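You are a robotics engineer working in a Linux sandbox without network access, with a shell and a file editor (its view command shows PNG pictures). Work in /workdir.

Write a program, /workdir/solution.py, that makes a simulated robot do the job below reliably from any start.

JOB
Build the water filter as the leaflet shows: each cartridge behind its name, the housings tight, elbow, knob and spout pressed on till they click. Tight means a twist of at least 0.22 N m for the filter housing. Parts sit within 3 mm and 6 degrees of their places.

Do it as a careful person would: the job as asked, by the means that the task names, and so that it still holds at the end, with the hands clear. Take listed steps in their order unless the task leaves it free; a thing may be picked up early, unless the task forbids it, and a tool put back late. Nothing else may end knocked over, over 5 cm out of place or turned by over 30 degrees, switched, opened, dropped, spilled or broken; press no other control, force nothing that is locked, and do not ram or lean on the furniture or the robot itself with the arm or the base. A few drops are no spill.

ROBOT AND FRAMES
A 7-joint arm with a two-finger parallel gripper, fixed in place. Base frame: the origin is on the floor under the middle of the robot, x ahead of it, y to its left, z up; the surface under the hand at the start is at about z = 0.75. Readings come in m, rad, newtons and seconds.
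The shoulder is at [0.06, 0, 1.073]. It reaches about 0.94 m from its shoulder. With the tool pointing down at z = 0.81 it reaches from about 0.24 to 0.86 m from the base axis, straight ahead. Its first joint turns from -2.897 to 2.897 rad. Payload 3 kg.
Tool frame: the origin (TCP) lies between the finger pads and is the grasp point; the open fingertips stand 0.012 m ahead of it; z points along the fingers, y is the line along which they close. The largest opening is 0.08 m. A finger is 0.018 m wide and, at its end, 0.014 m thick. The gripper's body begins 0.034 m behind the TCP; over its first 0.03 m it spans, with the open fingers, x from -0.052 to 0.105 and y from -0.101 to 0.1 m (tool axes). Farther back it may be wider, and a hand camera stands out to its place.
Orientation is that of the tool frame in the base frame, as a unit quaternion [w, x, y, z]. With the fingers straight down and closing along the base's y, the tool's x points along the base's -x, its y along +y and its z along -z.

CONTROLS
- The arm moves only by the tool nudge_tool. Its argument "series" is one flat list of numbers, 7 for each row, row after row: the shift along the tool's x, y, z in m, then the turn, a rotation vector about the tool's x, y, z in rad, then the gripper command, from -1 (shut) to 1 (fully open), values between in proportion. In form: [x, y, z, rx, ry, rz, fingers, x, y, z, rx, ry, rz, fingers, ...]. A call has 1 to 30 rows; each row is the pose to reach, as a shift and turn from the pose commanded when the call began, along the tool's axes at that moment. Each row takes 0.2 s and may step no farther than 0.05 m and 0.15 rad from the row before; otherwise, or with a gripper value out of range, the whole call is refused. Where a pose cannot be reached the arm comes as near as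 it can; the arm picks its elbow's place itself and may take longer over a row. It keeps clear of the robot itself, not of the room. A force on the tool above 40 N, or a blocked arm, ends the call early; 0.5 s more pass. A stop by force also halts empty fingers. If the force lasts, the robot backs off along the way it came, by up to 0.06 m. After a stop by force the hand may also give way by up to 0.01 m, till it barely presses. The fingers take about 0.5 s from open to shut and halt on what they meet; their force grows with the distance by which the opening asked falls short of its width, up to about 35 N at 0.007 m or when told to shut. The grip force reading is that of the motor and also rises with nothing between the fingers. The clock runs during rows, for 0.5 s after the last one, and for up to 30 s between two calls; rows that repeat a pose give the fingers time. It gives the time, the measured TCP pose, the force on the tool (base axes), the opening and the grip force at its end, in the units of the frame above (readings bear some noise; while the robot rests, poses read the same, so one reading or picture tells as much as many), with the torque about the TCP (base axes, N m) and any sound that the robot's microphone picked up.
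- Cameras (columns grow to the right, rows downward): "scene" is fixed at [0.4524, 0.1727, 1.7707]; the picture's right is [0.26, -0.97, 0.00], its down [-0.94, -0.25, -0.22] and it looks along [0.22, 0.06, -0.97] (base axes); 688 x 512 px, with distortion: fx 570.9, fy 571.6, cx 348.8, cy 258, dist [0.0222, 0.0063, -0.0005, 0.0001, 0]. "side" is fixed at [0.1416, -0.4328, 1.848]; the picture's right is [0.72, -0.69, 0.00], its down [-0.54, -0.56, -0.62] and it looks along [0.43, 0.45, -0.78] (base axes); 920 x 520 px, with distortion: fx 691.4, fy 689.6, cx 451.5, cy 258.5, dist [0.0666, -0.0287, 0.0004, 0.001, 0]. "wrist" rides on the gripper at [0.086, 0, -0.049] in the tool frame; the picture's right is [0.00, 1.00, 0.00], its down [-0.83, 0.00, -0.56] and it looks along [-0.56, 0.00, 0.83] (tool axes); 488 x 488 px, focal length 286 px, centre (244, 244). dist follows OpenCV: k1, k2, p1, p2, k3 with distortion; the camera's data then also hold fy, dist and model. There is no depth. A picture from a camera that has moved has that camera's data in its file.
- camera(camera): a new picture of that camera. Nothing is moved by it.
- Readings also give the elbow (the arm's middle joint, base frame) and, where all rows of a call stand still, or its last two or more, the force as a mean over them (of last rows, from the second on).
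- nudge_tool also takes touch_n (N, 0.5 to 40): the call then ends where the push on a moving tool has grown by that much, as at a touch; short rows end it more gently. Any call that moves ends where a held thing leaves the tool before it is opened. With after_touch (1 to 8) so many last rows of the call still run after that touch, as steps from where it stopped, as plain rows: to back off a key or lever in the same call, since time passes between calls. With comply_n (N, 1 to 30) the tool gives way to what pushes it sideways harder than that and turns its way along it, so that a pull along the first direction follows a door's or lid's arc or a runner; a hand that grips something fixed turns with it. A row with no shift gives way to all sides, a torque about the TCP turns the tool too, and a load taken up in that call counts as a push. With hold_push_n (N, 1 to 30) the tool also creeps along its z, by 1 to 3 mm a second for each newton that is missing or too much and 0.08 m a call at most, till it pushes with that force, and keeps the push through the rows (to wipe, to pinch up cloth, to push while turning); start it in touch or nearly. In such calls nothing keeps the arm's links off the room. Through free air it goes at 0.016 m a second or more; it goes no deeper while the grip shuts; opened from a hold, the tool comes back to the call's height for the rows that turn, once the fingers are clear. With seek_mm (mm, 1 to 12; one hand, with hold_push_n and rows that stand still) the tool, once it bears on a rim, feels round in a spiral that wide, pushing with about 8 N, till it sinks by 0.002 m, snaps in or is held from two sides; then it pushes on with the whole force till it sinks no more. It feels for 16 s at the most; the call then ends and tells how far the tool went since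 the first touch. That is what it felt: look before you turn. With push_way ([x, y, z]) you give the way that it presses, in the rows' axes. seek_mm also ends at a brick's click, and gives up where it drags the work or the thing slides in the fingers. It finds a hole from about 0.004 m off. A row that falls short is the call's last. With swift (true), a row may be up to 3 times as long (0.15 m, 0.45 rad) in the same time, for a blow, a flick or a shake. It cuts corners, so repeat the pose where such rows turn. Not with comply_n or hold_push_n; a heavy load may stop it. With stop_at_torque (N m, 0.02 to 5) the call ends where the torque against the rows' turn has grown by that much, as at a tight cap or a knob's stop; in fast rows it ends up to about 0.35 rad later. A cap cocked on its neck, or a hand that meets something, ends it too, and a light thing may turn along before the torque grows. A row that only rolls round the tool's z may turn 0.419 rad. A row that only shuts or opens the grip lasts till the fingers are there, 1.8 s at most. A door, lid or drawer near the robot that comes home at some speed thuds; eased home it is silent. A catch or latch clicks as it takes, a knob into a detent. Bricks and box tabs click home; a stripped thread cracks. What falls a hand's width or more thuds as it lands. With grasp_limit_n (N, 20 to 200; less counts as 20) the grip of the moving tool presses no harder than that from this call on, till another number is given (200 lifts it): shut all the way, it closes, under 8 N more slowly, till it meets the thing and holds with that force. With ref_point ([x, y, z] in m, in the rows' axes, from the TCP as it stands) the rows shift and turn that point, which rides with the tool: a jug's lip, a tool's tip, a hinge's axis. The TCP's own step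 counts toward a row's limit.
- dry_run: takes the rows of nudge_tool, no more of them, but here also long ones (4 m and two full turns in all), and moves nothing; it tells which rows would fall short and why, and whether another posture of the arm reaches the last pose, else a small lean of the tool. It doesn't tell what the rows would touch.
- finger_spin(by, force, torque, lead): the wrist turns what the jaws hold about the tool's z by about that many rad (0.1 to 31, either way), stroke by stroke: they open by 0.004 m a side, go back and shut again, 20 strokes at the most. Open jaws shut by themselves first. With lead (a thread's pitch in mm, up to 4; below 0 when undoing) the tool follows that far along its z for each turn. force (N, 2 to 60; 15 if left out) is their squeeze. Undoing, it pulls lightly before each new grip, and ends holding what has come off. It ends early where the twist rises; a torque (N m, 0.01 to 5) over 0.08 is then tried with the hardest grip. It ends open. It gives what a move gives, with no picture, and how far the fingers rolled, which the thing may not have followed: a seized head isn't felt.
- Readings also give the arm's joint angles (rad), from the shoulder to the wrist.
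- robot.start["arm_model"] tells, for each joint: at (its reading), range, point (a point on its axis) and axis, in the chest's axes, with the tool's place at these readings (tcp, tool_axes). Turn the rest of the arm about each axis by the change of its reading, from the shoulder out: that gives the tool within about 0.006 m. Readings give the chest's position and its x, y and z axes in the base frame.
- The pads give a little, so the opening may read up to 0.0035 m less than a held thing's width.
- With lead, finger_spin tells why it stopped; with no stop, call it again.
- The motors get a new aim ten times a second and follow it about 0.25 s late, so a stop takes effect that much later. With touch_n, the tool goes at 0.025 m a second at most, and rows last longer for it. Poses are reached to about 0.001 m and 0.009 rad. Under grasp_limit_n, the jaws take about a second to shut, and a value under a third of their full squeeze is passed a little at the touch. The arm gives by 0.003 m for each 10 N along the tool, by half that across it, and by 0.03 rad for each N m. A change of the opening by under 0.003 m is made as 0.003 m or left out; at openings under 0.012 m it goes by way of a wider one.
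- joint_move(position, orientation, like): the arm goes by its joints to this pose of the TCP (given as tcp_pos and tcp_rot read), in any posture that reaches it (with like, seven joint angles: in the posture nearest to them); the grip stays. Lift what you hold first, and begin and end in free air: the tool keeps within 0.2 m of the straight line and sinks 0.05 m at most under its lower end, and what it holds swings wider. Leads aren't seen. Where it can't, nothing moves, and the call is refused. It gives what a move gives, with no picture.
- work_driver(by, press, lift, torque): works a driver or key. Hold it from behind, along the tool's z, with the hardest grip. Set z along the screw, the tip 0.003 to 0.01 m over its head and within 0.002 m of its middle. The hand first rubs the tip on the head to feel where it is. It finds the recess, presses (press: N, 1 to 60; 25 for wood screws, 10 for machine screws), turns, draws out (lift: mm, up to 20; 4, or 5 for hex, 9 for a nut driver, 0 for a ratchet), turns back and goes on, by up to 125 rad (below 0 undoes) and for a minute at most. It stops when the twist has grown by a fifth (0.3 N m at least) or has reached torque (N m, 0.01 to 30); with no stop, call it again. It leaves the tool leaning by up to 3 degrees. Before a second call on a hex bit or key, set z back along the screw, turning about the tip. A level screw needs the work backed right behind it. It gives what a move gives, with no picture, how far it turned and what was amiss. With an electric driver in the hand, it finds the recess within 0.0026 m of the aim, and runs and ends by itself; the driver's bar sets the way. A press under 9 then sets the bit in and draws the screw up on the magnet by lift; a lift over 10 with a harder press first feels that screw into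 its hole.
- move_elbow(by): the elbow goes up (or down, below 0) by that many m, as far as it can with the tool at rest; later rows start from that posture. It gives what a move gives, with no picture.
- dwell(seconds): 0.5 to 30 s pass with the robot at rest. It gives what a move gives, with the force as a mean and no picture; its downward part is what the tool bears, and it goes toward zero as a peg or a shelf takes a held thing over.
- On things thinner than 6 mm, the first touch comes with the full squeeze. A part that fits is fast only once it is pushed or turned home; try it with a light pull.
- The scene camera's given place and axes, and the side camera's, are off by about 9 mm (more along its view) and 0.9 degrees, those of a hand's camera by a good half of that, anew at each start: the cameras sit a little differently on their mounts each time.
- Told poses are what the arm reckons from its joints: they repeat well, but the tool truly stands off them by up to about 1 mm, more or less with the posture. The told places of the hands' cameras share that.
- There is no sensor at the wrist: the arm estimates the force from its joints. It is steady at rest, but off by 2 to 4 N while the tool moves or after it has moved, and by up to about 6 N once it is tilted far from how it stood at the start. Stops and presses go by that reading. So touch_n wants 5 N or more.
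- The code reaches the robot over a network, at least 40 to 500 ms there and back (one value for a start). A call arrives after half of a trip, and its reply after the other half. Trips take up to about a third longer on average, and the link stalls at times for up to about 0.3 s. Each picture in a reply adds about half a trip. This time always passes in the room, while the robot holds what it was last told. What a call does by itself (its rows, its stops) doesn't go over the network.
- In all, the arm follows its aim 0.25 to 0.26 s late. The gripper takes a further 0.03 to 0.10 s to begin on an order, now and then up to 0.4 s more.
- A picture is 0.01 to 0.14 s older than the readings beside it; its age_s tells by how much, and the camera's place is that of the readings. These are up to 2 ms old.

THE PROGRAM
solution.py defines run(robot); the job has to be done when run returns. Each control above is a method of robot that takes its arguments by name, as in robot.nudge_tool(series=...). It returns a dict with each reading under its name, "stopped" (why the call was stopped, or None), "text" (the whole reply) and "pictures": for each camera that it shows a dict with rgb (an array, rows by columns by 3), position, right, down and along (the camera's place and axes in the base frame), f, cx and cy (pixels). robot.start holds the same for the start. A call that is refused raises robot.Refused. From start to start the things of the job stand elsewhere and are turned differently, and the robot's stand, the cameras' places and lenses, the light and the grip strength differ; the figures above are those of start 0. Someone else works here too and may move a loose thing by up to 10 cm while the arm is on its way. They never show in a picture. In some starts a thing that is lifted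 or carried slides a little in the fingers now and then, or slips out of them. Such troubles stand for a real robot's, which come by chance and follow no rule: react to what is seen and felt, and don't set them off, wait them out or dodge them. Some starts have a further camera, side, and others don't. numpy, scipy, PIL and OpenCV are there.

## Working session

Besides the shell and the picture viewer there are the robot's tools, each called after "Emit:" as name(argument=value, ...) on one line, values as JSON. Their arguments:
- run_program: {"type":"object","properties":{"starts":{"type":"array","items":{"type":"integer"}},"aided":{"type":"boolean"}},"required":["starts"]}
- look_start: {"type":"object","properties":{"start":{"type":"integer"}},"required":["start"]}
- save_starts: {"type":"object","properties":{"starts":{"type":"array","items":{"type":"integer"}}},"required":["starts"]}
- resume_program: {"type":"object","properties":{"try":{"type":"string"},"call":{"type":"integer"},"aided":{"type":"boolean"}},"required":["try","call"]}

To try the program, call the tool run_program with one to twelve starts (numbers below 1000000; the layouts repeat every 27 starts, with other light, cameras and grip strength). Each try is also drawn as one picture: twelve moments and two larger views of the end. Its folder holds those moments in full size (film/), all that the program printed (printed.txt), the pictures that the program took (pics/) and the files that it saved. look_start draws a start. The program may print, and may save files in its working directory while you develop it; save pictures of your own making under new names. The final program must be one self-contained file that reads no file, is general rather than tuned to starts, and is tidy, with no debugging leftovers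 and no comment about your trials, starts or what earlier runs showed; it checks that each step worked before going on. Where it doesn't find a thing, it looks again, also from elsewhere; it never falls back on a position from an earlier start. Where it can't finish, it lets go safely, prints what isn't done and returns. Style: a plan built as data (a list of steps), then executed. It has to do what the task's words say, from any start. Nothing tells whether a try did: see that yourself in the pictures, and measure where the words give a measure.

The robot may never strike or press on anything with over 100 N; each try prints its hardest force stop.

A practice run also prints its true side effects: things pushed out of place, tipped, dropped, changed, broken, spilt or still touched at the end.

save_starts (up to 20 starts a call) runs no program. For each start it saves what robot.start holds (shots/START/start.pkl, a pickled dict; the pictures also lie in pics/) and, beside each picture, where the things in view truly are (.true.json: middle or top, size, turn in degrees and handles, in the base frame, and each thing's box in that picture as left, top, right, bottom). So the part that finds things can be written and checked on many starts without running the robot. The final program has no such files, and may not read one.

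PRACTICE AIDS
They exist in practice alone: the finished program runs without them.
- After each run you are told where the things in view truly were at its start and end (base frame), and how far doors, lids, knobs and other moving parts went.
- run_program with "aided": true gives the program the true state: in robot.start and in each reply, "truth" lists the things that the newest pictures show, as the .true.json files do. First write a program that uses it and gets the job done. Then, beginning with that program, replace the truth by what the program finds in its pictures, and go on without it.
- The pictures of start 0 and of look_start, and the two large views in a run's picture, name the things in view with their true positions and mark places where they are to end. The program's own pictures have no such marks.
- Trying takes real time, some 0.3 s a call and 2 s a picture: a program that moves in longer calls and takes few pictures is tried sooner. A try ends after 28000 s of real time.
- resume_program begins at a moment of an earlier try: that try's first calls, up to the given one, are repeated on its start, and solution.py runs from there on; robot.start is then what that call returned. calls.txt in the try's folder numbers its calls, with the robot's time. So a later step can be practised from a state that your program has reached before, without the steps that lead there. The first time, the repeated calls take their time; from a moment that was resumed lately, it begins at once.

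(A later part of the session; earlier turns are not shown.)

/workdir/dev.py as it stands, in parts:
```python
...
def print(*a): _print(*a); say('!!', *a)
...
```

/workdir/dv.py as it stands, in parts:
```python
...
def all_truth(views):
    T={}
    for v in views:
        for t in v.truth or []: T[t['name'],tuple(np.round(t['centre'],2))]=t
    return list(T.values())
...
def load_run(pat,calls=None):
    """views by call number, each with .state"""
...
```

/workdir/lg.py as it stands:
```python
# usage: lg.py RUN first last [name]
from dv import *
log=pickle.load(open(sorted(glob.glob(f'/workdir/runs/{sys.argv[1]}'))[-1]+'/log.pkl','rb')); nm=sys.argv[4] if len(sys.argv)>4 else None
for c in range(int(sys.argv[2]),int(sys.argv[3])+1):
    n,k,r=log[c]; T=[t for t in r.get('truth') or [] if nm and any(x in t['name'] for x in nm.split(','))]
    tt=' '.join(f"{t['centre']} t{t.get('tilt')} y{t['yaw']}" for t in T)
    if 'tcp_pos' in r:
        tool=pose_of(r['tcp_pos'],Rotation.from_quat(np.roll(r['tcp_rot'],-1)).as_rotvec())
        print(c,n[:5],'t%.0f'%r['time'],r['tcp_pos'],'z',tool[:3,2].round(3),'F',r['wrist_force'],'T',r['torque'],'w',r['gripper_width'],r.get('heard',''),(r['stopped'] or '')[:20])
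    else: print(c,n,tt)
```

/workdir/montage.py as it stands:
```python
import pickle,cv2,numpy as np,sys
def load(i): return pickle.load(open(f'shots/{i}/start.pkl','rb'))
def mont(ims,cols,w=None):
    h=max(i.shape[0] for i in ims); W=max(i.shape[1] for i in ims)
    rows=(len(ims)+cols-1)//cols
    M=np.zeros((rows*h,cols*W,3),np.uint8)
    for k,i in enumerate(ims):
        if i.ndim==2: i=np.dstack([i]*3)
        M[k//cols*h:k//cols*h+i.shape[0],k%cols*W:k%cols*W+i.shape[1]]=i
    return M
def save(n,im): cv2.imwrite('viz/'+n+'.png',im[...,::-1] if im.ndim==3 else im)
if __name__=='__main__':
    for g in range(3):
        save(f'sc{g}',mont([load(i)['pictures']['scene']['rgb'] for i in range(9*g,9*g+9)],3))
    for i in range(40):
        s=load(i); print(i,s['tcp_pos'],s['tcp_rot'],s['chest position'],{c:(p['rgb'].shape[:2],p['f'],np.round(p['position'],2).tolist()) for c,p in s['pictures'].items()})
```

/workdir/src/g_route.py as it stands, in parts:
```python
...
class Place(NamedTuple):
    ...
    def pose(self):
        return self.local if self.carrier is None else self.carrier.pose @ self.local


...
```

```bash
cd /workdir; export OMP_NUM_THREADS=1; python - <<'E'
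from dv import *
V=load_run('016_start0',list(range(30,120)))
v=V[max(c for c in V if c<60)]
for t in v.things: print(t.name,t.found,t.middle if t.pose is not None else None, t.pose[:3,2] if t.pose is not None else None)
for t in all_truth([V[c] for c in V if c<60]): print('T',t['name'],t['centre'],t.get('tilt'),t.get('yaw'))
print(list(V))
E
python lg.py 016_start0 112 122 spout,knob
```

```text
base True [0.642 0.2   0.774] [0.001 0.001 1.   ]
board True [0.674 0.471 0.754] [-0.001 -0.007  1.   ]
board True [ 0.658 -0.093  0.754] [-0.002  0.003  1.   ]
seal ring True [0.674 0.424 0.768] [0.014 0.018 1.   ]
seal ring True [0.772 0.424 0.768] [ 0.013 -0.001  1.   ]
seal ring True [0.576 0.423 0.768] [-0.019  0.02   1.   ]
sediment cartridge True [0.772 0.523 0.804] [ 0.002 -0.004  1.   ]
carbon cartridge True [0.576 0.524 0.803] [ 0.003 -0.006  1.   ]
mineral cartridge True [0.674 0.523 0.804] [-0.     0.002  1.   ]
housing True [ 0.562 -0.043  0.823] [ 0.001 -0.001  1.   ]
housing True [ 0.643 -0.043  0.823] [ 0. -0.  1.]
housing True [ 0.77  -0.048  0.823] [-0.001 -0.001  1.   ]
elbow True [ 0.529 -0.155  0.767] [-0.872  0.489 -0.011]
knob True [ 0.627 -0.138  0.768] [0.003 0.003 1.   ]
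spout True [0.683 0.229 0.759] [-0.915  0.4   -0.043]
T filter base [0.643, 0.201, 0.779] 0 -17.0
T seal ring [0.577, 0.424, 0.768] 0 90.0
T sediment cartridge [0.773, 0.524, 0.803] 0 90.0
T seal ring [0.675, 0.424, 0.768] 0 90.0
T carbon cartridge [0.577, 0.524, 0.803] 0 90.0
T seal ring [0.773, 0.424, 0.768] 0 90.0
T mineral cartridge [0.675, 0.524, 0.803] 0 90.0
T filter housing [0.562, -0.042, 0.822] 0 89.0
T filter housing [0.643, -0.042, 0.822] 0 8.0
T filter housing [0.771, -0.047, 0.822] 0 53.0
T inlet elbow [0.53, -0.154, 0.767] 88 -144.0
T valve knob [0.628, -0.137, 0.768] 0 -79.0
T filter spout [0.742, -0.153, 0.844] 3 -92.0
T cartridge board [0.675, 0.472, 0.758] 0 -90.0
T napkin [0.616, 0.664, 0.77] None None
T filter leaflet [0.95, 0.193, 0.883] 0 -91.0
T housing board [0.659, -0.092, 0.762] 0 -91.0
T checked towel [0.655, -0.3, 0.773] None None
T inlet elbow [0.53, -0.154, 0.793] 88 -144.0
[31, 34, 38, 42, 45, 47, 52, 57, 59, 63, 66, 74, 78, 83, 88, 90, 94, 97, 109, 112, 115]
112 camera [0.628, -0.137, 0.768] t0 y-79.0 [0.742, -0.153, 0.844] t3 y-92.0
113 nudge t311 [0.6358, -0.1504, 0.9571] z [-0.033  0.096 -0.995] F [0.8, 0.1, 0.1] T [-0.07, 0.24, 0.05] w 0.0534  
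114 nudge t312 [0.636, -0.1515, 0.9582] z [-0.033  0.096 -0.995] F [0.9, 1.3, 0.7] T [-0.17, 0.29, 0.09] w 0.0534  
115 camera [0.628, -0.137, 0.768] t0 y-79.0 [0.742, -0.153, 0.844] t3 y-92.0
116 nudge t315 [0.6361, -0.1514, 0.9581] z [-0.033  0.096 -0.995] F [0.8, 1.4, 0.8] T [-0.17, 0.27, 0.09] w 0.0456  
117 nudge t321 [0.6365, -0.1522, 0.9582] z [-0.108  0.196 -0.975] F [-0.9, 0.0, 0.7] T [-0.12, -0.03, 0.04] w 0.0456  
118 nudge t328 [0.6435, -0.1579, 0.8406] z [-0.068  0.272 -0.96 ] F [-2.0, 1.5, 2.0] T [-0.2, -0.13, 0.05] w 0.0456  stopped in row 30: t
119 nudge t330 [0.6438, -0.1583, 0.8667] z [-0.085  0.274 -0.958] F [-0.6, 0.4, 0.6] T [-0.11, 0.01, -0.08] w 0.0456  
120 nudge t336 [0.6306, -0.1085, 0.9564] z [ 0.015 -0.171 -0.985] F [-0.2, -0.4, 0.5] T [-0.03, 0.0, 0.1] w 0.0456  
121 nudge t337 [0.6299, -0.1088, 0.9547] z [ 0.015 -0.171 -0.985] F [-0.9, -0.1, 1.2] T [0.04, -0.09, 0.16] w 0.0456  
122 camera [0.628, -0.137, 0.768] t0 y-79.0 [0.739, -0.165, 0.843] t8 y-79.0
```

View /workdir/runs/016_start0/film.png

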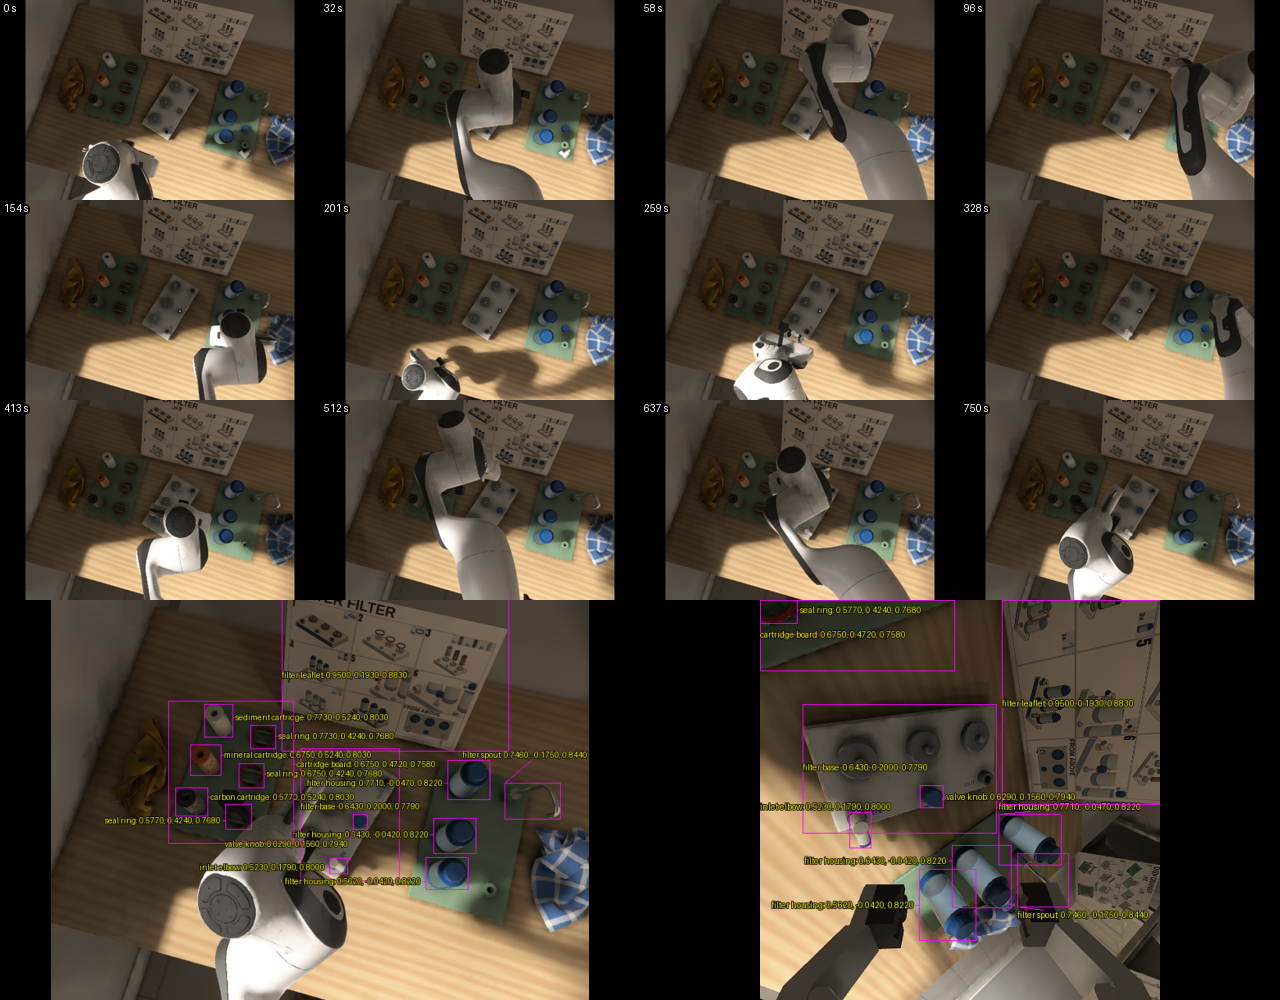

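```bash
cd /workdir; for s in 2 7; do echo == $s; grep -v "support base\|nudge_tool {'touch\|strain" runs/016_start$s/trace.txt | cut -c1-150 | awk '!/no grip/ || c++<2' | awk '!/stayed (elbow|spout) True/ || d++<8'; done
```

```text
== 2
[43] survey t=112 [-1.1, -0.4, 8.9] [-0.3, -0.3, -0.0]
[43] STEP elbow t=112
[47]   stayed elbow True 0.62 err[-1.3, -0.9, -0.4] z0.756 t90 y-140.0
[47] !! elbow: no grip leads to its place
[54]   stayed elbow True 0.58 err[-1.2, -0.9, -0.3] z0.756 t90 y-140.0
[54] !! elbow: no grip leads to its place
[62]   stayed elbow True 0.61 err[-1.5, -1.1, 0.2] z0.756 t90 y-140.0
[68]   stayed elbow True 0.48 err[-1.4, -0.9, -0.5] z0.756 t90 y-140.0
[74]   stayed elbow True 0.58 err[-1.5, -1.2, -0.3] z0.756 t90 y-140.0
[82]   stayed elbow True 0.60 err[-1.3, -1.0, -0.3] z0.756 t90 y-140.0
[88]   stayed elbow True 0.55 err[-1.4, -0.9, -0.5] z0.756 t90 y-140.0
[94]   stayed elbow True 0.62 err[-1.4, -0.9, -0.3] z0.756 t90 y-140.0
[122] STEP knob t=387
[125]   stayed knob True 0.83 err[-1.3, -0.5, -1.0] z0.758 t0
[125]   grasp knob w29 lean 19.9
[129]   support knob 0.65 err[-1.1, -0.5, -0.5] z0.758 t0
[134]   grasped w=28.8 bias [-0.9, -1.9, -0.6] [-1.9, 1.0, -0.1] 0.76
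[136]   hold sup 0.70 err[-0.1, -0.3, -0.0] z0.783 t0
[136]   bring to base lean 20.1
[139]   hold sup 0.69 err[-0.5, -0.8, -1.0] z0.86 t0
[141]   hold sup 0.67 err[-0.2, -0.6, -0.3] z0.801 t1
[145]   feel left 3.9
[146]     nudge_tool {'hold_push_n': 16, 'seek_mm': 3.0, 'push_way': [0.3427484736262635, -0.0018016214593134516, 0.939425482934641]} z=0.8032 F [-0.1
[147]   pushed (16, 0.003) [-0.5, -1.3, 2.2] F [ 0.81  0.41 -0.9 ] t=438
[148]     nudge_tool {'hold_push_n': 23, 'seek_mm': 3.0, 'push_way': [0.3520703724529307, 0.008730522410608815, 0.9359328131972358]} z=0.8033 F [-0.6,
[149]   pushed (23, 0.003) [-0.7, -0.9, -0.2] F [-0.08  1.05 -0.09] t=447
[150]     nudge_tool {'hold_push_n': 30, 'seek_mm': 3.0, 'push_way': [0.35747063280218705, 0.010042445696831381, 0.93387038499378]} z=0.8018 F [1.1, 1
[151]   pushed (30, 0.003) [-0.2, 0.5, -3.3] F [ 2.07  0.81 -4.41] t=455
[159]   inspect knob [0.1, 0.0] 0.5 sup [0.74, 0.74] err[-1.9, -0.9, -0.4] z0.784 t0
[159] STEP spout t=474
[164]   grasp spout w10 lean 2.5
[168]   support spout 0.65 err[-1.0, -0.3, -1.0] z0.757 t3 y-93.0
[173]   grasped w=9.4 bias [-0.6, -0.7, 0.2] [0.1, 0.2, 0.3] 0.58
[175]   hold [0.3, 0.5, -0.6] [0.6, -0.5, -1.2] sup 0.70 err[-0.9, -0.8, -0.8] z0.782 t3 y-93.0
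[175]   bring to base lean 0.9
[179]   hold [0.4, 0.0, 0.6] [-1.2, 0.5, 1.8] sup 0.48 err[-1.5, -0.9, -1.2] z0.817 t1 y13.0
[182]   hold [-0.6, -0.0, 0.6] [-0.1, 0.9, 0.1] sup 0.87 err[-1.0, -1.7, -1.1] z0.8 t1 y15.0
[186]   feel left 2.1
[187]     nudge_tool {'hold_push_n': 16, 'seek_mm': 3.0, 'push_way': [0.009256052072550723, 0.0055179925398982435, 0.9999419369435207]} z=0.9230 F [-3
[188]   pushed (16, 0.003) [2.2, -0.4, -0.8] F [-2.38  2.15  4.1 ] t=551
[189]     nudge_tool {'hold_push_n': 23, 'seek_mm': 3.0, 'push_way': [0.020446948161455064, 0.007069710870030536, 0.9997659433582927]} z=0.9219 F [-1.
[189]   pushed (23, 0.003) [2.1, 0.6, -1.1] F [-1.73  0.85  5.96] t=568
[190]     nudge_tool {'hold_push_n': 30, 'seek_mm': 3.0, 'push_way': [0.023155305025076563, -0.0027140431748713736, 0.999728195970705]} z=0.9212 F [-2
[190]   pushed (30, 0.003) [0.0, -2.7, -0.7] F [-2.81  0.91  5.96] t=585
[199]   inspect spout [0.8, -0.1] 3.6 sup [0.75, 0.66] err[-0.8, 0.6, -2.3] z0.779 t2 y12.0
[205]   grasp spout w10 lean 2.0
[209]   support spout 0.71 err[-0.7, 0.1, -1.3] z0.779 t2 y12.0
[214]   grasped w=9.4 bias [-0.4, -0.8, -1.3] [-0.6, 0.2, -0.1] 0.78
[216]   feel left 4.1
[217]     nudge_tool {'hold_push_n': 16, 'seek_mm': 3.0, 'push_way': [-0.026100874625082152, 0.018589529676706414, 0.9994864550008691]} z=0.9235 F [-1
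[218]   pushed (16, 0.003) [1.3, -1.2, -1.1] F [-0.97  2.39  4.09] t=668
[219]     nudge_tool {'hold_push_n': 23, 'seek_mm': 3.0, 'push_way': [-0.030112102937515484, 0.016876936752985013, 0.9994040375456349]} z=0.9222 F [-5
[220]   pushed (23, 0.003) [-1.5, 4.2, -1.4] F [-7.02  2.52  0.43] t=677
[229]   inspect spout [0.3, -0.7] 2.1 sup [0.73, 0.68] err[-1.4, -0.0, -0.8] z0.78 t0 y13.0
[230] !! The water filter is built.
== 7
[41] survey t=106 [2.3, -7.5, 3.2] [-0.0, -0.9, -0.2]
[46]   stayed base True 0.69 err[-0.1, 0.4, 0.9]
[46]   grasp base w48 lean 0.1
[55]   grasped w=47.5 bias [-0.7, 0.3, 1.0] [-0.3, 0.4, -0.0] 0.51
[65]   stayed base True 0.73 err[0.6, 1.0, 0.4]
[65] STEP elbow t=185
[71]   stayed elbow True 0.52 err[0.4, 0.7, 0.0] z0.76 t0 y-89.0
[71] !! elbow: no grip leads to its place
[77]   stayed elbow True 0.51 err[0.4, 0.6, 0.2] z0.76 t0 y-89.0
[77] !! elbow: no grip leads to its place
[83]   stayed elbow True 0.49 err[0.2, 0.7, -0.0] z0.76 t0 y-89.0
[89]   stayed elbow True 0.49 err[-0.0, 0.8, -0.2] z0.76 t0 y-89.0
[96]   stayed elbow True 0.49 err[-0.0, 0.9, -0.1] z0.76 t0 y-89.0
[102]   stayed elbow True 0.50 err[0.2, 0.5, 0.5] z0.76 t0 y-89.0
[108]   stayed elbow True 0.47 err[0.0, 0.6, -0.1] z0.76 t0 y-89.0
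[114]   stayed elbow True 0.46 err[-0.0, 0.6, -0.1] z0.76 t0 y-89.0
[140] STEP knob t=421
[142]   stayed knob True 0.71 err[-0.3, 0.2, -0.3] z0.758 t0
[142]   grasp knob w29 lean 20.0
[146]   support knob 0.56 err[-0.1, 0.5, 0.1] z0.758 t0
[151]   grasped w=29.1 bias [-0.7, -0.5, 0.0] [1.2, -1.5, -0.5] 0.39
[153]   hold [-0.6, 0.0, -1.1] [-0.1, -3.5, 0.1] sup 0.88 err[1.2, 1.2, 0.0] z0.784 t0
[153]   bring to base lean 16.6
[157]   hold [0.2, -0.7, -0.1] [0.2, -0.9, 1.4] sup 0.73 err[-1.6, 1.1, 0.3] z0.862 t3
[160]   hold sup 0.79 err[-1.8, 0.5, 0.6] z0.799 t5
[163]   feel left 11.5
[164]     nudge_tool {'hold_push_n': 16, 'seek_mm': 3.0, 'push_way': [0.26472576573981854, 0.008956465736218274, 0.964282142671419]} z=0.8013 F [1.7, 
[165]   pushed (16, 0.003) [-0.1, 0.2, -8.4] F [ 3.66  0.67 -3.57] t=471
[172]   inspect knob [0.8, -0.4] 1.3 sup [0.62, 0.7] err[0.2, 0.0, -0.6] z0.784 t0
[172] STEP spout t=487
[250] !! The water filter is built.
```

```bash
cd /workdir; for s in 14 20; do echo == $s; grep -v "support base\|nudge_tool {'touch\|strain\|nudge_tool {'hold" runs/016_start$s/trace.txt | cut -c1-130 | awk '/STEP spout/{p=1} p' | head -90; done
```

```text
== 14
[235] STEP spout t=733
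[242]   stayed spout True 0.56 err[1.0, -2.2, -2.0] z0.75 t90 y-98.0
[242]   grasp spout w26 lean 1.7
[247]   support spout 0.65 err[0.0, -1.5, -2.0] z0.75 t90 y-98.0
[252]   grasped w=24.8 bias [0.2, 0.8, -0.1] [0.4, 0.6, 0.3] 0.64
[254]   hold [-0.9, -0.2, 0.7] [0.0, -1.4, 0.3] sup 0.69 err[0.3, 0.2, -1.9] z0.774 t90 y-127.0
[254]   bring to table lean 5.0
[258]   hold sup 0.61 err[-0.2, -0.5, -1.5] z0.766 t93 y-134.0
[261]   hold sup 0.64 err[-0.2, -0.8, -1.6] z0.748 t93 y-143.0
[265]   feel left 3.5
[273]   stayed spout True 0.49 err[-0.1, -1.1, -0.7] z0.742 t94 y-149.0
[273]   grasp spout w10 lean 28.6
[278]   support spout 0.63 err[-0.0, -1.0, -0.7] z0.742 t94 y-149.0
[283]   grasped w=8.8 bias [-2.0, 1.2, 0.6] [0.6, 0.9, 1.0] 0.62
[285]   hold [-0.7, -0.1, -0.2] [0.0, -0.3, 0.1] sup 0.69 err[-0.1, -0.5, -0.8] z0.767 t94 y-147.0
[285]   bring to board lean 64.5
[288]   hold [6.2, 0.3, 2.6] [0.1, 1.1, 0.1] sup 0.42 err[0.9, 0.0, -0.1] z0.789 t1 y19.0
[288] !! spout: it has slid in the fingers
[290]   hold [-0.6, -0.2, -0.4] [0.3, 0.2, 0.2] sup 0.73 err[1.0, -0.1, 0.2] z0.814 t1 y19.0
[290]   bring to board lean 65.8
[292]   hold sup 0.73 err[0.4, 0.1, 0.8] z0.795 t1 y20.0
[292]   support board 0.86 err[0.2, -0.7, -8.2] z0.75 t0 y-128.0
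[295]   hold sup 0.68 err[0.8, -0.5, 1.0] z0.778 t1 y20.0
[295]   support board 0.71 err[-0.2, -0.8, -7.8] z0.75 t0 y-128.0
[299]   feel left 5.7
[309]   stayed spout False 0.34 err[-0.6, 2.8, 0.4] z0.754 t7 y21.0
[309]   FIND spout
[315]   spot spout True 2 err[0.3, -0.4, -0.9] z0.754 t7 y21.0
[319]   grasp spout w10 lean 6.2
[323]   support spout 0.74 err[0.3, -0.5, -0.7] z0.754 t7 y21.0
[328]   grasped w=9.5 bias [0.4, -1.1, -1.4] [-0.3, -0.2, -1.3] 0.68
[330]   hold [-0.9, 1.0, 0.8] [0.1, 0.2, 2.5] sup 0.62 err[-0.1, -1.0, -2.1] z0.779 t7 y20.0
[330]   bring to base lean 0.2
[334]   hold [-1.2, -0.9, 1.1] [0.4, 0.5, 0.7] sup 0.82 err[2.4, 0.1, -3.8] z0.818 t1 y144.0
[336]   hold sup 0.81 err[2.6, 1.0, -3.6] z0.803 t1 y144.0
[341]   pushed (16, 0.003) [1.4, -2.1, -1.4] F [0.34 0.63 7.69] t=1008
[342]   pushed (23, 0.003) [0.3, -3.1, -1.2] F [0.01 1.08 8.14] t=1026
[343]   pushed (30, 0.003) [2.0, 1.4, -1.1] F [-0.67  1.37  8.02] t=1043
[351]   inspect spout [0.7, 3.2] 4.1 sup [0.76, 0.6] err[6.7, -5.3, 1.1] z0.779 t3 y154.0
[357]   stayed spout True 0.35 err[5.0, -3.7, -2.2] z0.779 t3 y154.0
[357]   grasp spout w10 lean 3.8
[362]   support spout 0.59 err[5.2, -4.0, -0.6] z0.779 t3 y154.0
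[366]   grasped w=9.5 bias [-1.4, 1.0, 1.4] [0.0, 0.7, -0.3] 0.78
[368]   feel left 4.4
[370]   pushed (16, 0.003) [-3.3, 0.1, -1.3] F [2.36 2.   6.04] t=1125
[371]   pushed (23, 0.003) [0.6, 0.3, -1.3] F [1.37 0.48 8.48] t=1142
[372]   pushed (30, 0.003) [-0.3, -2.4, -1.1] F [0.29 0.42 8.5 ] t=1160
[379]   inspect spout [0.2, 1.2] 5.0 sup [0.76, 0.75] err[-0.0, -0.8, -0.6] z0.779 t3 y146.0
[384]   stayed spout True 0.49 err[-0.3, -0.4, -1.1] z0.779 t3 y146.0
[384]   grasp spout w10 lean 2.3
[389]   support spout 0.76 err[-0.3, -0.3, -0.9] z0.779 t3 y146.0
[393]   grasped w=9.5 bias [1.5, -0.2, 1.2] [-0.7, -0.6, -1.2] 0.72
[395]   feel left 3.9
[398]   pushed (16, 0.003) [0.3, 2.3, -1.6] F [ 0.21 -1.15  5.32] t=1237
[399]   pushed (23, 0.003) [2.6, -0.7, -1.8] F [0.74 0.33 8.75] t=1254
[400]   pushed (30, 0.003) [2.3, 0.0, -1.3] F [-0.31  0.63  8.58] t=1272
[407]   inspect spout [0.5, 0.5] 10.1 sup [0.76, 0.74] err[0.3, -1.0, -1.2] z0.779 t2 y151.0
[412]   stayed spout True 0.49 err[-0.1, -0.9, -1.3] z0.779 t2 y151.0
[412]   grasp spout w10 lean 2.4
[417]   support spout 0.76 err[-0.0, -0.9, -0.9] z0.779 t2 y151.0
[421]   grasped w=9.5 bias [0.6, 1.7, 0.9] [-0.2, -0.2, -0.2] 0.77
[423]   hold sup 0.84 err[-0.6, -1.1, -0.5] z0.804 t3 y152.0
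[423]   bring to base lean 0.1
[426]   hold sup 0.81 err[-0.5, -1.4, 0.0] z0.816 t0 y141.0
[428]   hold sup 0.81 err[-0.5, -1.0, 0.1] z0.799 t0 y142.0
[432]   feel left 4.1
[434]   pushed (16, 0.003) [-0.2, -2.2, -1.5] F [0.22 3.42 2.36] t=1363
[436]   pushed (23, 0.003) [-2.7, -0.4, -0.9] F [-0.84 -1.68  6.3 ] t=1382
[437]   pushed (30, 0.003) [0.7, -2.2, -1.2] F [0.39 0.38 8.4 ] t=1400
[444]   inspect spout [0.3, 1.2] 3.0 sup [0.76, 0.78] err[-0.2, -1.3, -1.1] z0.779 t3 y144.0
[448]   stayed spout True 0.48 err[-0.2, -1.4, -1.0] z0.779 t3 y144.0
[448]   grasp spout w10 lean 2.4
[451]   support spout 0.76 err[-0.2, -1.3, -0.9] z0.779 t3 y144.0
[456]   grasped w=9.5 bias [0.1, 1.1, 0.7] [-0.3, -0.1, 0.0] 0.78
[458]   feel left 4.3
[460]   pushed (16, 0.003) [-0.9, -2.0, -1.5] F [0.37 0.32 6.6 ] t=1473
[461]   pushed (23, 0.003) [1.8, -0.7, -1.3] F [-0.07  0.3   8.75] t=1490
[462]   pushed (30, 0.003) [-0.5, -2.5, -0.8] F [-1.41  0.92  8.77] t=1508
[469]   inspect spout [0.2, 0.8] 5.9 sup [0.76, 0.75] err[0.6, -1.4, -1.3] z0.779 t3 y147.0
[474]   stayed spout True 0.49 err[-0.1, -1.4, -1.6] z0.779 t3 y147.0
[474]   grasp spout w10 lean 2.4
[478]   support spout 0.77 err[0.2, -1.3, -1.0] z0.779 t3 y147.0
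[482]   grasped w=9.5 bias [0.6, 1.4, 1.1] [-0.3, -0.2, -0.7] 0.75
[484]   feel left 4.2
[486]   pushed (16, 0.003) [2.6, 1.3, -1.5] F [-1.35  1.03  6.12] t=1583
[487]   pushed (23, 0.003) [-0.6, -2.0, -1.4] F [-0.77  0.13  8.26] t=1601
[488]   pushed (30, 0.003) [0.9, 0.3, -1.0] F [-0.73  0.44  9.04] t=1618
[494]   inspect spout [0.2, 1.7] 2.5 sup [0.76, 0.63] err[4.4, -4.0, -0.7] z0.779 t2 y155.0
[500]   stayed spout True 0.43 err[1.8, -2.2, -1.7] z0.779 t2 y155.0
[500]   grasp spout w10 lean 2.1
== 20
[286] STEP spout t=681
[292]   stayed spout True 0.47 err[2.1, -0.4, -1.1] z0.757 t4 y-91.0
[292]   grasp spout w10 lean 3.2
[296]   support spout 0.62 err[2.0, -0.1, -1.1] z0.757 t4 y-91.0
[301]   grasped w=9.4 bias [0.9, 3.1, 0.8] [1.2, -0.4, 0.3] 0.61
[303]   hold [-0.3, -0.0, 0.8] [-0.2, -0.8, 0.3] sup 0.67 err[2.8, -0.0, -2.5] z0.782 t4 y-92.0
[303]   bring to base lean 0.6
[307]   hold [0.4, -0.1, -2.0] [-0.1, -0.7, 0.4] sup 0.84 err[0.4, -1.5, -1.1] z0.818 t0 y-171.0
[310]   hold sup 0.79 err[-0.1, -2.0, -0.7] z0.799 t1 y-171.0
[313]   feel left 3.9
[315]   pushed (16, 0.003) [2.7, 0.3, -1.3] F [-0.37 -0.45  5.55] t=754
[316]   pushed (23, 0.003) [-0.7, 2.2, -1.3] F [-0.98  0.42  8.42] t=772
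[317]   pushed (30, 0.003) [-0.8, 0.8, -0.9] F [-0.45 -0.14  8.51] t=788
[325]   inspect spout [0.7, 0.1] 1.8 sup [0.72, 0.55] err[4.8, -0.9, -2.0] z0.779 t2 y-162.0
[330]   stayed spout True 0.56 err[1.0, -0.6, -2.2] z0.779 t2 y-162.0
[330]   grasp spout w10 lean 2.3
[334]   support spout 0.69 err[0.8, -0.6, -2.2] z0.779 t2 y-162.0
[338]   grasped w=9.4 bias [-0.2, 1.2, 0.7] [-0.2, 0.0, 0.3] 0.70
[340]   feel left 3.8
[342]   pushed (16, 0.003) [-0.7, 3.0, -1.5] F [0.62 0.75 5.03] t=856
[343]   pushed (23, 0.003) [0.1, 1.9, -2.1] F [-0.54  0.07  8.79] t=872
[344]   pushed (30, 0.003) [-2.1, -0.3, -0.8] F [-0.55 -0.37  8.64] t=890
[352]   inspect spout [0.2, 1.4] 13.1 sup [0.71, 0.68] err[0.6, -0.2, -1.7] z0.779 t2 y-157.0
[357]   stayed spout True 0.49 err[0.7, -1.1, -2.7] z0.779 t2 y-157.0
[357]   grasp spout w10 lean 2.1
[361]   support spout 0.70 err[0.5, -0.9, -2.5] z0.779 t2 y-157.0
[366]   grasped w=9.4 bias [-0.4, 1.8, -0.4] [0.4, 0.3, -0.1] 0.70
[368]   hold sup 0.77 err[1.9, -1.6, -2.4] z0.804 t3 y-156.0
[368]   bring to base lean 0.2
[371]   hold [-1.4, 0.1, -1.0] [0.1, 0.5, -0.2] sup 0.72 err[1.3, -1.3, -2.7] z0.817 t0 y-170.0
[373]   hold sup 0.72 err[1.0, -1.5, -1.7] z0.8 t0 y-169.0
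[376]   feel left 3.8
[378]   pushed (16, 0.003) [0.7, -2.6, -1.3] F [-0.28  1.49  4.61] t=968
[379]   pushed (23, 0.003) [0.5, 2.4, -1.2] F [-0.46  0.53  8.36] t=985
[380]   pushed (30, 0.003) [2.5, 0.1, -1.0] F [-0.91  0.46  8.28] t=1002
[388]   inspect spout [0.5, 1.6] 5.6 sup [0.7, 0.7] err[1.9, -0.4, -1.5] z0.779 t3 y-164.0
[393]   stayed spout True 0.52 err[1.4, -1.2, -2.9] z0.779 t3 y-164.0
[393]   grasp spout w10 lean 2.4
[397]   support spout 0.63 err[1.3, -1.0, -2.5] z0.779 t3 y-164.0
[402]   grasped w=9.4 bias [-0.1, 0.6, -0.2] [-0.2, 0.1, -0.5] 0.67
[404]   feel left 3.7
[406]   pushed (16, 0.003) [-1.4, -1.2, -1.6] F [0.79 0.46 6.43] t=1071
[407]   pushed (23, 0.003) [-0.6, 1.5, -1.3] F [0.64 0.51 8.68] t=1088
[408]   pushed (30, 0.003) [0.2, 2.9, -1.4] F [0.72 0.37 8.57] t=1105
[416]   inspect spout [0.4, 2.2] 11.1 sup [0.69, 0.68] err[1.3, -0.3, -1.5] z0.779 t2 y-158.0
[422]   stayed spout True 0.53 err[1.2, -1.3, -2.7] z0.779 t2 y-158.0
[422]   grasp spout w10 lean 2.3
[427]   support spout 0.69 err[1.0, -1.1, -2.4] z0.779 t2 y-158.0
[431]   grasped w=9.4 bias [0.2, 0.1, -0.6] [-0.1, 0.0, -0.1] 0.70
[433]   hold sup 0.74 err[0.8, -0.7, -1.7] z0.804 t2 y-158.0
[433]   bring to base lean 0.2
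[436]   hold sup 0.70 err[0.4, -1.3, -2.2] z0.816 t1 y-170.0
[439]   hold sup 0.70 err[-0.1, -1.3, -2.1] z0.799 t1 y-169.0
[442]   feel left 3.2
[444]   pushed (16, 0.003) [2.3, 0.8, -1.3] F [-1.25  1.89  5.07] t=1187
[445]   pushed (23, 0.003) [-1.2, -1.7, -1.1] F [-0.89  0.43  8.08] t=1205
[446]   pushed (30, 0.003) [1.9, -1.1, -1.1] F [-0.28  0.34  8.04] t=1222
[454]   inspect spout [0.6, 1.2] 9.7 sup [0.71, 0.68] err[0.6, -1.0, -1.3] z0.779 t2 y-161.0
[459]   stayed spout True 0.51 err[0.7, -1.4, -3.1] z0.779 t2 y-161.0
[459]   grasp spout w10 lean 2.1
[462]   support spout 0.67 err[0.4, -1.3, -3.0] z0.779 t2 y-161.0
[466]   grasped w=9.4 bias [-0.7, 1.4, -1.2] [0.3, 0.4, -0.3] 0.71
[468]   hold sup 0.77 err[1.1, -0.9, -2.8] z0.804 t3 y-159.0
[468]   bring to base lean 0.1
[470]   hold sup 0.71 err[1.1, -1.6, -2.9] z0.818 t0 y-168.0
[472]   hold sup 0.75 err[1.7, -1.5, -3.9] z0.801 t0 y-168.0
[475]   feel left 1.9
[476]   pushed (16, 0.003) [2.4, -1.4, -1.3] F [0.11 0.6  8.2 ] t=1299
[477]   pushed (23, 0.003) [1.9, -0.4, -1.2] F [-0.58  0.68  8.17] t=1316
[478]   pushed (30, 0.003) [2.8, -0.2, -0.7] F [-1.63  0.34  7.86] t=1333
[487]   inspect spout [0.8, 2.1] 8.3 sup [0.7, 0.65] err[2.2, 0.2, -0.6] z0.779 t2 y-159.0
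[493]   stayed spout True 0.50 err[1.0, -1.0, -2.6] z0.779 t2 y-159.0
[493]   grasp spout w10 lean 2.1
[496]   support spout 0.68 err[0.8, -0.9, -2.3] z0.779 t2 y-159.0
[501]   grasped w=9.4 bias [-0.3, 0.7, -0.6] [-0.1, 0.2, -0.2] 0.69
[503]   hold sup 0.75 err[1.1, -1.2, -2.1] z0.804 t2 y-158.0
[503]   bring to base lean 0.1
[506]   hold sup 0.71 err[1.1, -0.8, -2.1] z0.818 t1 y-169.0
[508]   hold sup 0.73 err[0.6, -1.0, -3.1] z0.8 t1 y-169.0
[511]   feel left 3.0
[513]   pushed (16, 0.003) [-0.5, 3.0, -1.2] F [ 0.08 -0.2   4.12] t=1410
[514]   pushed (23, 0.003) [-1.3, 2.0, -1.5] F [-0.07  0.05  8.08] t=1427
[515]   pushed (30, 0.003) [-0.5, 2.6, -1.1] F [0.17 0.26 8.41] t=1444
[523]   inspect spout [0.6, 2.1] 6.2 sup [0.7, 0.71] err[2.0, -0.3, -1.2] z0.779 t2 y-163.0
[527]   stayed spout True 0.50 err[1.5, -1.1, -2.8] z0.779 t2 y-163.0
[527]   grasp spout w10 lean 2.3
[530]   support spout 0.62 err[1.4, -0.9, -2.6] z0.779 t2 y-163.0
[535]   grasped w=9.4 bias [0.1, 1.4, -0.6] [-0.2, -0.0, -0.7] 0.73
[537]   feel left 2.7
[540]   pushed (16, 0.003) [-1.1, -2.4, -1.2] F [1.49 0.89 4.64] t=1512
```

```bash
cd /workdir; for s in 0 2 7 8 10 13 16; do echo == $s; grep "STEP\|nudge_tool {'hold\|feel left" runs/016_start$s/trace.txt | sed -e "s/'push_way': \[[^]]*\]//; s/the tool went since the first touch/went/; s/nudge_tool//; s/'hold_push_n'//; s/'seek_mm': 3.0, //" | cut -c1-260; done
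```

```text
== 0
[42] STEP elbow t=112
[69]   feel left 3.5
[101]   feel left 16.6
[102]      {: 16, } z=0.8136 F [-1.3, -4.7, 1.3] w 0.0386 went: [-0.0001, -0.0021, -0.0117] | heard: snap | stopped in row 10: it sank and bears again, or is held from two sides; the commanded pose is now the measured one
[112] STEP knob t=305
[140]   feel left 12.2
[141]      {: 16, } z=0.8028 F [-0.2, 0.8, 4.2] w 0.0289 went: [-0.001, -0.0013, -0.0077] | stopped in row 10: it sank and bears again, or is held from two sides; the commanded pose is now the measured one
[143]      {: 23, } z=0.8027 F [-4.1, -0.3, 8.1] w 0.0289 went: [0.0002, -0.0007, -0.0001] | stopped in row 10: it sank and bears again, or is held from two sides; the commanded pose is now the measured one
[145]      {: 30, } z=0.8006 F [-0.3, -0.5, 0.9] w 0.0289 went: [-0.0006, -0.0002, -0.0017] | heard: snap | stopped in row 10: it sank and bears again, or is held from two sides; the commanded pose is now the measured one
[155] STEP spout t=415
== 2
[43] STEP elbow t=112
[122] STEP knob t=387
[145]   feel left 3.9
[146]      {: 16, } z=0.8032 F [-0.1, 0.5, 1.1] w 0.0288 went: [-0.0005, -0.0015, 0.0001] | stopped in row 10: it sank and bears again, or is held from two sides; the commanded pose is now the measured one
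[148]      {: 23, } z=0.8033 F [-0.6, 1.3, 2.3] w 0.0288 went: [-0.0009, -0.0009, 0.0002] | stopped in row 10: it sank and bears again, or is held from two sides; the commanded pose is now the measured one
[150]      {: 30, } z=0.8018 F [1.1, 1.2, 1.1] w 0.0288 went: [-0.0006, 0.0, -0.0013] | heard: snap | stopped in row 10: it sank and bears again, or is held from two sides; the commanded pose is now the measured one
[159] STEP spout t=474
[186]   feel left 2.1
[187]      {: 16, } z=0.9230 F [-3.2, 2.8, 5.9] w 0.0094 went: [0.0023, 0.0004, -0.0009]
[189]      {: 23, } z=0.9219 F [-1.9, 3.2, 6.1] w 0.0094 went: [0.0022, 0.0006, -0.001]
[190]      {: 30, } z=0.9212 F [-2.6, 1.9, 5.7] w 0.0094 went: [-0.0002, -0.0026, -0.0007]
[216]   feel left 4.1
[217]      {: 16, } z=0.9235 F [-1.3, 2.4, 5.9] w 0.0094 went: [0.0013, -0.0014, -0.0008]
[219]      {: 23, } z=0.9222 F [-5.2, 2.6, 2.6] w 0.0094 went: [-0.0015, 0.0041, -0.0014] | heard: snap | stopped in row 10: it sank and bears again, or is held from two sides; the commanded pose is now the measured one
== 7
[65] STEP elbow t=185
[140] STEP knob t=421
[163]   feel left 11.5
[164]      {: 16, } z=0.8013 F [1.7, 0.8, 1.6] w 0.029 went: [-0.0002, 0.0, -0.008] | heard: snap | stopped in row 10: it sank and bears again, or is held from two sides; the commanded pose is now the measured one
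[172] STEP spout t=487
== 8
[40] STEP elbow t=115
[66]   feel left 2.8
[93]   feel left 13.2
[94]      {: 16, } z=0.8130 F [-1.2, -0.1, 3.6] w 0.0181 went: [-0.0009, -0.0004, -0.0011] | heard: snap | stopped in row 10: it sank and bears again, or is held from two sides; the commanded pose is now the measured one
[104] STEP knob t=290
[138]   feel left 4.5
[139]      {: 16, } z=0.8014 F [0.9, 1.8, 1.5] w 0.029 went: [-0.001, -0.0011, 0.0001] | stopped in row 10: it sank and bears again, or is held from two sides; the commanded pose is now the measured one
[141]      {: 23, } z=0.8002 F [0.2, 1.1, -0.3] w 0.029 went: [-0.0006, 0.0001, -0.0011] | heard: snap | stopped in row 10: it sank and bears again, or is held from two sides; the commanded pose is now the measured one
[150] STEP spout t=408
[175]   feel left 2.4
[176]      {: 16, } z=0.9241 F [0.2, 2.3, 6.0] w 0.0094 went: [0.0007, -0.0023, -0.0009]
[177]      {: 23, } z=0.9228 F [3.0, 3.8, 7.7] w 0.0094 went: [0.0012, -0.0026, -0.0011]
[178]      {: 30, } z=0.9223 F [-0.5, 3.5, 7.3] w 0.0093 went: [0.0029, 0.0, -0.0007]
[200]   feel left 2.7
[201]      {: 16, } z=0.9229 F [-1.5, 1.1, 8.0] w 0.0093 went: [0.0024, 0.0004, -0.001]
[202]      {: 23, } z=0.9219 F [-2.0, 0.0, 9.5] w 0.0093 went: [0.001, 0.002, -0.0009]
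[203]      {: 30, } z=0.9204 F [0.0, -0.9, 1.5] w 0.0093 went: [0.0001, -0.0028, -0.0015] | heard: snap | stopped in row 10: it sank and bears again, or is held from two sides; the commanded pose is now the measured one
== 10
[37] STEP elbow t=102
[65]   feel left 5.1
[94]   feel left 5.2
[123]   feel left 2.8
[124]      {: 16, } z=0.8140 F [0.7, 3.8, -1.7] w 0.0178 went: [-0.0005, 0.0009, -0.0013] | heard: snap | stopped in row 10: it sank and bears again, or is held from two sides; the commanded pose is now the measured one
[126]      {: 23, } z=0.8138 F [-0.3, 3.9, 0.3] w 0.0181 went: [-0.0001, 0.0001, -0.0011] | heard: snap | stopped in row 10: it sank and bears again, or is held from two sides; the commanded pose is now the measured one
[135] STEP knob t=360
[161]   feel left 4.4
[162]      {: 16, } z=0.8033 F [-2.6, 2.4, 1.5] w 0.0286 went: [-0.0013, -0.0007, 0.0001] | stopped in row 10: it sank and bears again, or is held from two sides; the commanded pose is now the measured one
[164]      {: 23, } z=0.8017 F [-4.5, 4.1, -3.2] w 0.0286 went: [-0.0005, 0.0003, -0.0013] | heard: snap | stopped in row 10: it sank and bears again, or is held from two sides; the commanded pose is now the measured one
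[173] STEP spout t=451
== 13
[64] STEP elbow t=189
[88]   feel left 19.2
[89]      {: 8, 'seek_mm': 5.0, } z=0.7960 F [1.3, 0.8, 0.9] w 0.0388 went: [0.0001, -0.0029, -0.0136] | stopped in row 10: it sank and bears again, or is held from two sides; the commanded pose is now the measured one
[120]   feel left 10.8
[121]      {: 16, } z=0.8118 F [0.1, 0.5, -0.2] w 0.0178 went: [-0.0005, 0.0008, -0.0102] | heard: snap | stopped in row 10: it sank and bears again, or is held from two sides; the commanded pose is now the measured one
[131] STEP knob t=340
[157]   feel left 8.8
[158]      {: 16, } z=0.8025 F [-2.3, 0.5, 1.1] w 0.0288 went: [-0.0004, 0.0001, -0.0064] | stopped in row 10: it sank and bears again, or is held from two sides; the commanded pose is now the measured one
[160]      {: 23, } z=0.8026 F [-0.1, 1.2, 1.4] w 0.0288 went: [-0.0011, -0.0005, 0.0002] | stopped in row 10: it sank and bears again, or is held from two sides; the commanded pose is now the measured one
[162]      {: 30, } z=0.8006 F [2.4, 2.3, -2.2] w 0.0288 went: [0.0002, 0.0006, -0.0015] | heard: snap | stopped in row 10: it sank and bears again, or is held from two sides; the commanded pose is now the measured one
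[170] STEP spout t=442
== 16
[41] STEP elbow t=111
[69]   feel left 3.4
[78] STEP knob t=224
[99]   feel left 5.3
[100]      {: 16, } z=0.8040 F [1.4, 1.0, -1.6] w 0.0287 went: [-0.0009, -0.0006, 0.0004] | stopped in row 10: it sank and bears again, or is held from two sides; the commanded pose is now the measured one
[102]      {: 23, } z=0.8038 F [1.5, 0.9, -0.6] w 0.0287 went: [-0.0009, -0.0001, 0.0004] | stopped in row 10: it sank and bears again, or is held from two sides; the commanded pose is now the measured one
[104]      {: 30, } z=0.8024 F [2.5, 0.8, -2.1] w 0.0287 went: [-0.0003, 0.0002, -0.0011] | heard: snap | stopped in row 10: it sank and bears again, or is held from two sides; the commanded pose is now the measured one
[113] STEP spout t=309
[142]   feel left 3.1
[172]   feel left 3.9
[200]   feel left 2.2
[201]      {: 16, } z=0.9222 F [0.2, 2.0, 5.9] w 0.0095 went: [0.0006, -0.0025, -0.0007]
[203]      {: 23, } z=0.9217 F [-1.7, 2.7, 7.2] w 0.0095 went: [0.0021, 0.0013, -0.0008]
[204]      {: 30, } z=0.9209 F [-1.3, 3.2, 5.1] w 0.0095 went: [0.002, -0.0007, -0.0004]
[226]   feel left 2.6
[227]      {: 16, } z=0.9233 F [1.4, -1.9, 7.7] w 0.0095 went: [-0.0014, 0.0017, -0.0007]
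[228]      {: 23, } z=0.9225 F [-0.4, 0.9, 6.8] w 0.0095 went: [0.0023, 0.0013, -0.0006]
[229]      {: 30, } z=0.9216 F [1.7, 2.5, 5.5] w 0.0095 went: [-0.0003, -0.0035, -0.0008]
[253]   feel left 2.9
[254]      {: 16, } z=0.9234 F [1.3, -2.0, 8.7] w 0.0095 went: [-0.001, 0.0022, -0.0008]
[255]      {: 23, } z=0.9226 F [0.5, 2.2, 5.8] w 0.0095 went: [0.0019, -0.0011, -0.0007]
[256]      {: 30, } z=0.9210 F [1.0, -0.3, -0.8] w 0.0095 went: [-0.0019, 0.0047, -0.0017] | heard: snap | stopped in row 10: it sank and bears again, or is held from two sides; the commanded pose is now the measured one
```

```bash
cd /workdir; export OMP_NUM_THREADS=1; python lg.py 016_start10 120 130 elbow; grep -v "support base\|nudge_tool {'touch\|strain\|nudge_tool {'hold" runs/016_start10/trace.txt | cut -c1-150 | awk '/STEP spout/{p=1} p' | head -40;  grep -v "support base\|nudge_tool {'touch\|strain\|nudge_tool {'hold" runs/016_start13/trace.txt | cut -c1-150 | awk '/STEP spout/{p=1} p' | head -8; grep -v "support base\|nudge_tool {'touch\|strain\|nudge_tool {'hold" runs/016_start7/trace.txt | cut -c1-150 | awk '/STEP spout/{p=1} p' | head -8
```

```text
120 camera [0.725, 0.033, 0.822] t3 y175.0
121 nudge t317 [0.7242, 0.0232, 0.834] z [-0.057 -0.742 -0.668] F [-1.7, 3.1, -1.8] T [-0.47, -0.25, 0.03] w 0.0178  
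122 nudge t319 [0.724, 0.023, 0.8161] z [-0.059 -0.741 -0.669] F [-3.0, 2.9, -0.9] T [-0.24, -0.17, 0.28] w 0.0178  stopped in row 5: th
123 nudge t320 [0.724, 0.023, 0.8157] z [-0.057 -0.742 -0.668] F [-3.1, 2.1, 0.4] T [-0.18, -0.26, 0.27] w 0.0178  stopped in row 1: th
124 nudge t329 [0.7233, 0.0238, 0.814] z [-0.045 -0.746 -0.665] F [0.7, 3.8, -1.7] T [-0.4, 0.04, 0.25] w 0.0178 snap stopped in row 10: i
125 nudge t331 [0.7232, 0.0236, 0.8157] z [-0.043 -0.741 -0.67 ] F [-2.7, 2.7, -0.7] T [-0.02, -0.4, 0.12] w 0.0178 pop 
126 nudge t337 [0.7232, 0.0236, 0.8138] z [-0.036 -0.74  -0.672] F [-0.3, 3.9, 0.3] T [-0.15, 0.24, 0.27] w 0.0181 snap stopped in row 10: i
127 nudge t339 [0.7232, 0.0236, 0.8138] z [-0.039 -0.739 -0.673] F [1.7, 3.9, -4.1] T [-0.17, 0.3, 0.38] w 0.0178  
128 nudge t341 [0.7234, 0.0237, 0.8139] z [-0.042 -0.742 -0.669] F [-1.2, 3.2, 0.4] T [0.0, -0.13, 0.16] w 0.0348  
129 nudge t343 [0.7245, 0.0531, 0.843] z [-0.034 -0.739 -0.673] F [-2.0, 2.9, -0.2] T [-0.33, -0.13, 0.22] w 0.0348  
130 nudge t351 [0.7361, 0.0235, 0.9939] z [-0.09   0.031 -0.995] F [-0.5, 2.1, 0.5] T [-0.19, 0.26, -0.12] w 0.0348  
[173] STEP spout t=451
[180]   stayed spout True 0.49 err[1.2, -0.2, -1.2] z0.756 t4 y-91.0
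[180]   grasp spout w10 lean 3.8
[184]   support spout 0.76 err[1.3, 0.1, -1.2] z0.756 t4 y-91.0
[189]   grasped w=9.5 bias [0.4, -0.8, -0.9] [-0.1, -0.1, 0.5] 0.82
[191]   hold [-0.2, -0.3, 1.0] [-0.1, -0.1, -0.1] sup 0.81 err[0.7, 0.1, -1.7] z0.782 t4 y-91.0
[191]   bring to base lean 0.3
[192]     nudge_tool {} z=1.0103 F [1.2, 0.7, -0.8] w 0.0 stopped in row 4: the held thing left the tool; the commanded pose is now the measured one
[192] !! spout: the part slipped from the fingers
[194]   FIND spout
[199]   spot spout True 2 err[2.0, 0.1, -0.1] z0.749 t96 y153.0
[204]   stayed spout True 0.60 err[1.4, 0.7, 1.4] z0.749 t96 y153.0
[204] !! spout: no grip leads to its place
[210]   stayed spout True 0.60 err[1.9, 0.5, -1.1] z0.749 t96 y153.0
[210] !! spout: no grip leads to its place
[217]   stayed spout True 0.61 err[2.2, 0.3, -0.6] z0.749 t96 y153.0
[217] !! spout: no grip leads to its place
[222]   stayed spout True 0.58 err[1.6, 0.6, -0.6] z0.749 t96 y153.0
[222] !! spout: no grip leads to its place
[228]   stayed spout True 0.62 err[2.1, 0.3, -0.8] z0.749 t96 y153.0
[228] !! spout: no grip leads to its place
[234]   stayed spout True 0.58 err[1.5, 0.4, -1.4] z0.749 t96 y153.0
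[234] !! spout: no grip leads to its place
[239]   stayed spout True 0.61 err[2.1, 0.7, -0.9] z0.749 t96 y153.0
[239] !! spout: no grip leads to its place
[245]   stayed spout True 0.57 err[1.7, 0.6, -0.7] z0.749 t96 y153.0
[245] !! spout: no grip leads to its place
[250]   stayed spout True 0.61 err[2.2, 0.3, -0.5] z0.749 t96 y153.0
[250] !! spout: no grip leads to its place
[256]   stayed spout True 0.58 err[1.7, 0.3, -0.8] z0.749 t96 y153.0
[256] !! spout: no grip leads to its place
[261]   stayed spout True 0.61 err[2.3, 0.5, -1.0] z0.749 t96 y153.0
[261] !! spout: no grip leads to its place
[263] !! The water filter is built.
[170] STEP spout t=442
[176]   stayed spout True 0.63 err[-1.9, 0.9, -1.3] z0.748 t94 y176.0
[176] !! spout: no grip leads to its place
[183]   stayed spout True 0.62 err[-1.9, 1.1, -0.9] z0.748 t94 y176.0
[183] !! spout: no grip leads to its place
[190]   stayed spout True 0.62 err[-2.0, 0.8, -1.0] z0.748 t94 y176.0
[190] !! spout: no grip leads to its place
[197]   stayed spout True 0.62 err[-1.9, 1.0, -1.6] z0.748 t94 y176.0
[172] STEP spout t=487
[179]   stayed spout True 0.53 err[1.0, -0.4, 0.0] z0.75 t94 y-10.0
[179] !! spout: no grip leads to its place
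[186]   stayed spout True 0.54 err[0.9, -0.4, -0.0] z0.75 t94 y-10.0
[186] !! spout: no grip leads to its place
[192]   stayed spout True 0.52 err[0.4, -0.1, -2.6] z0.75 t94 y-10.0
[192] !! spout: no grip leads to its place
[198]   stayed spout True 0.53 err[0.1, -0.0, -3.0] z0.75 t94 y-10.0
```

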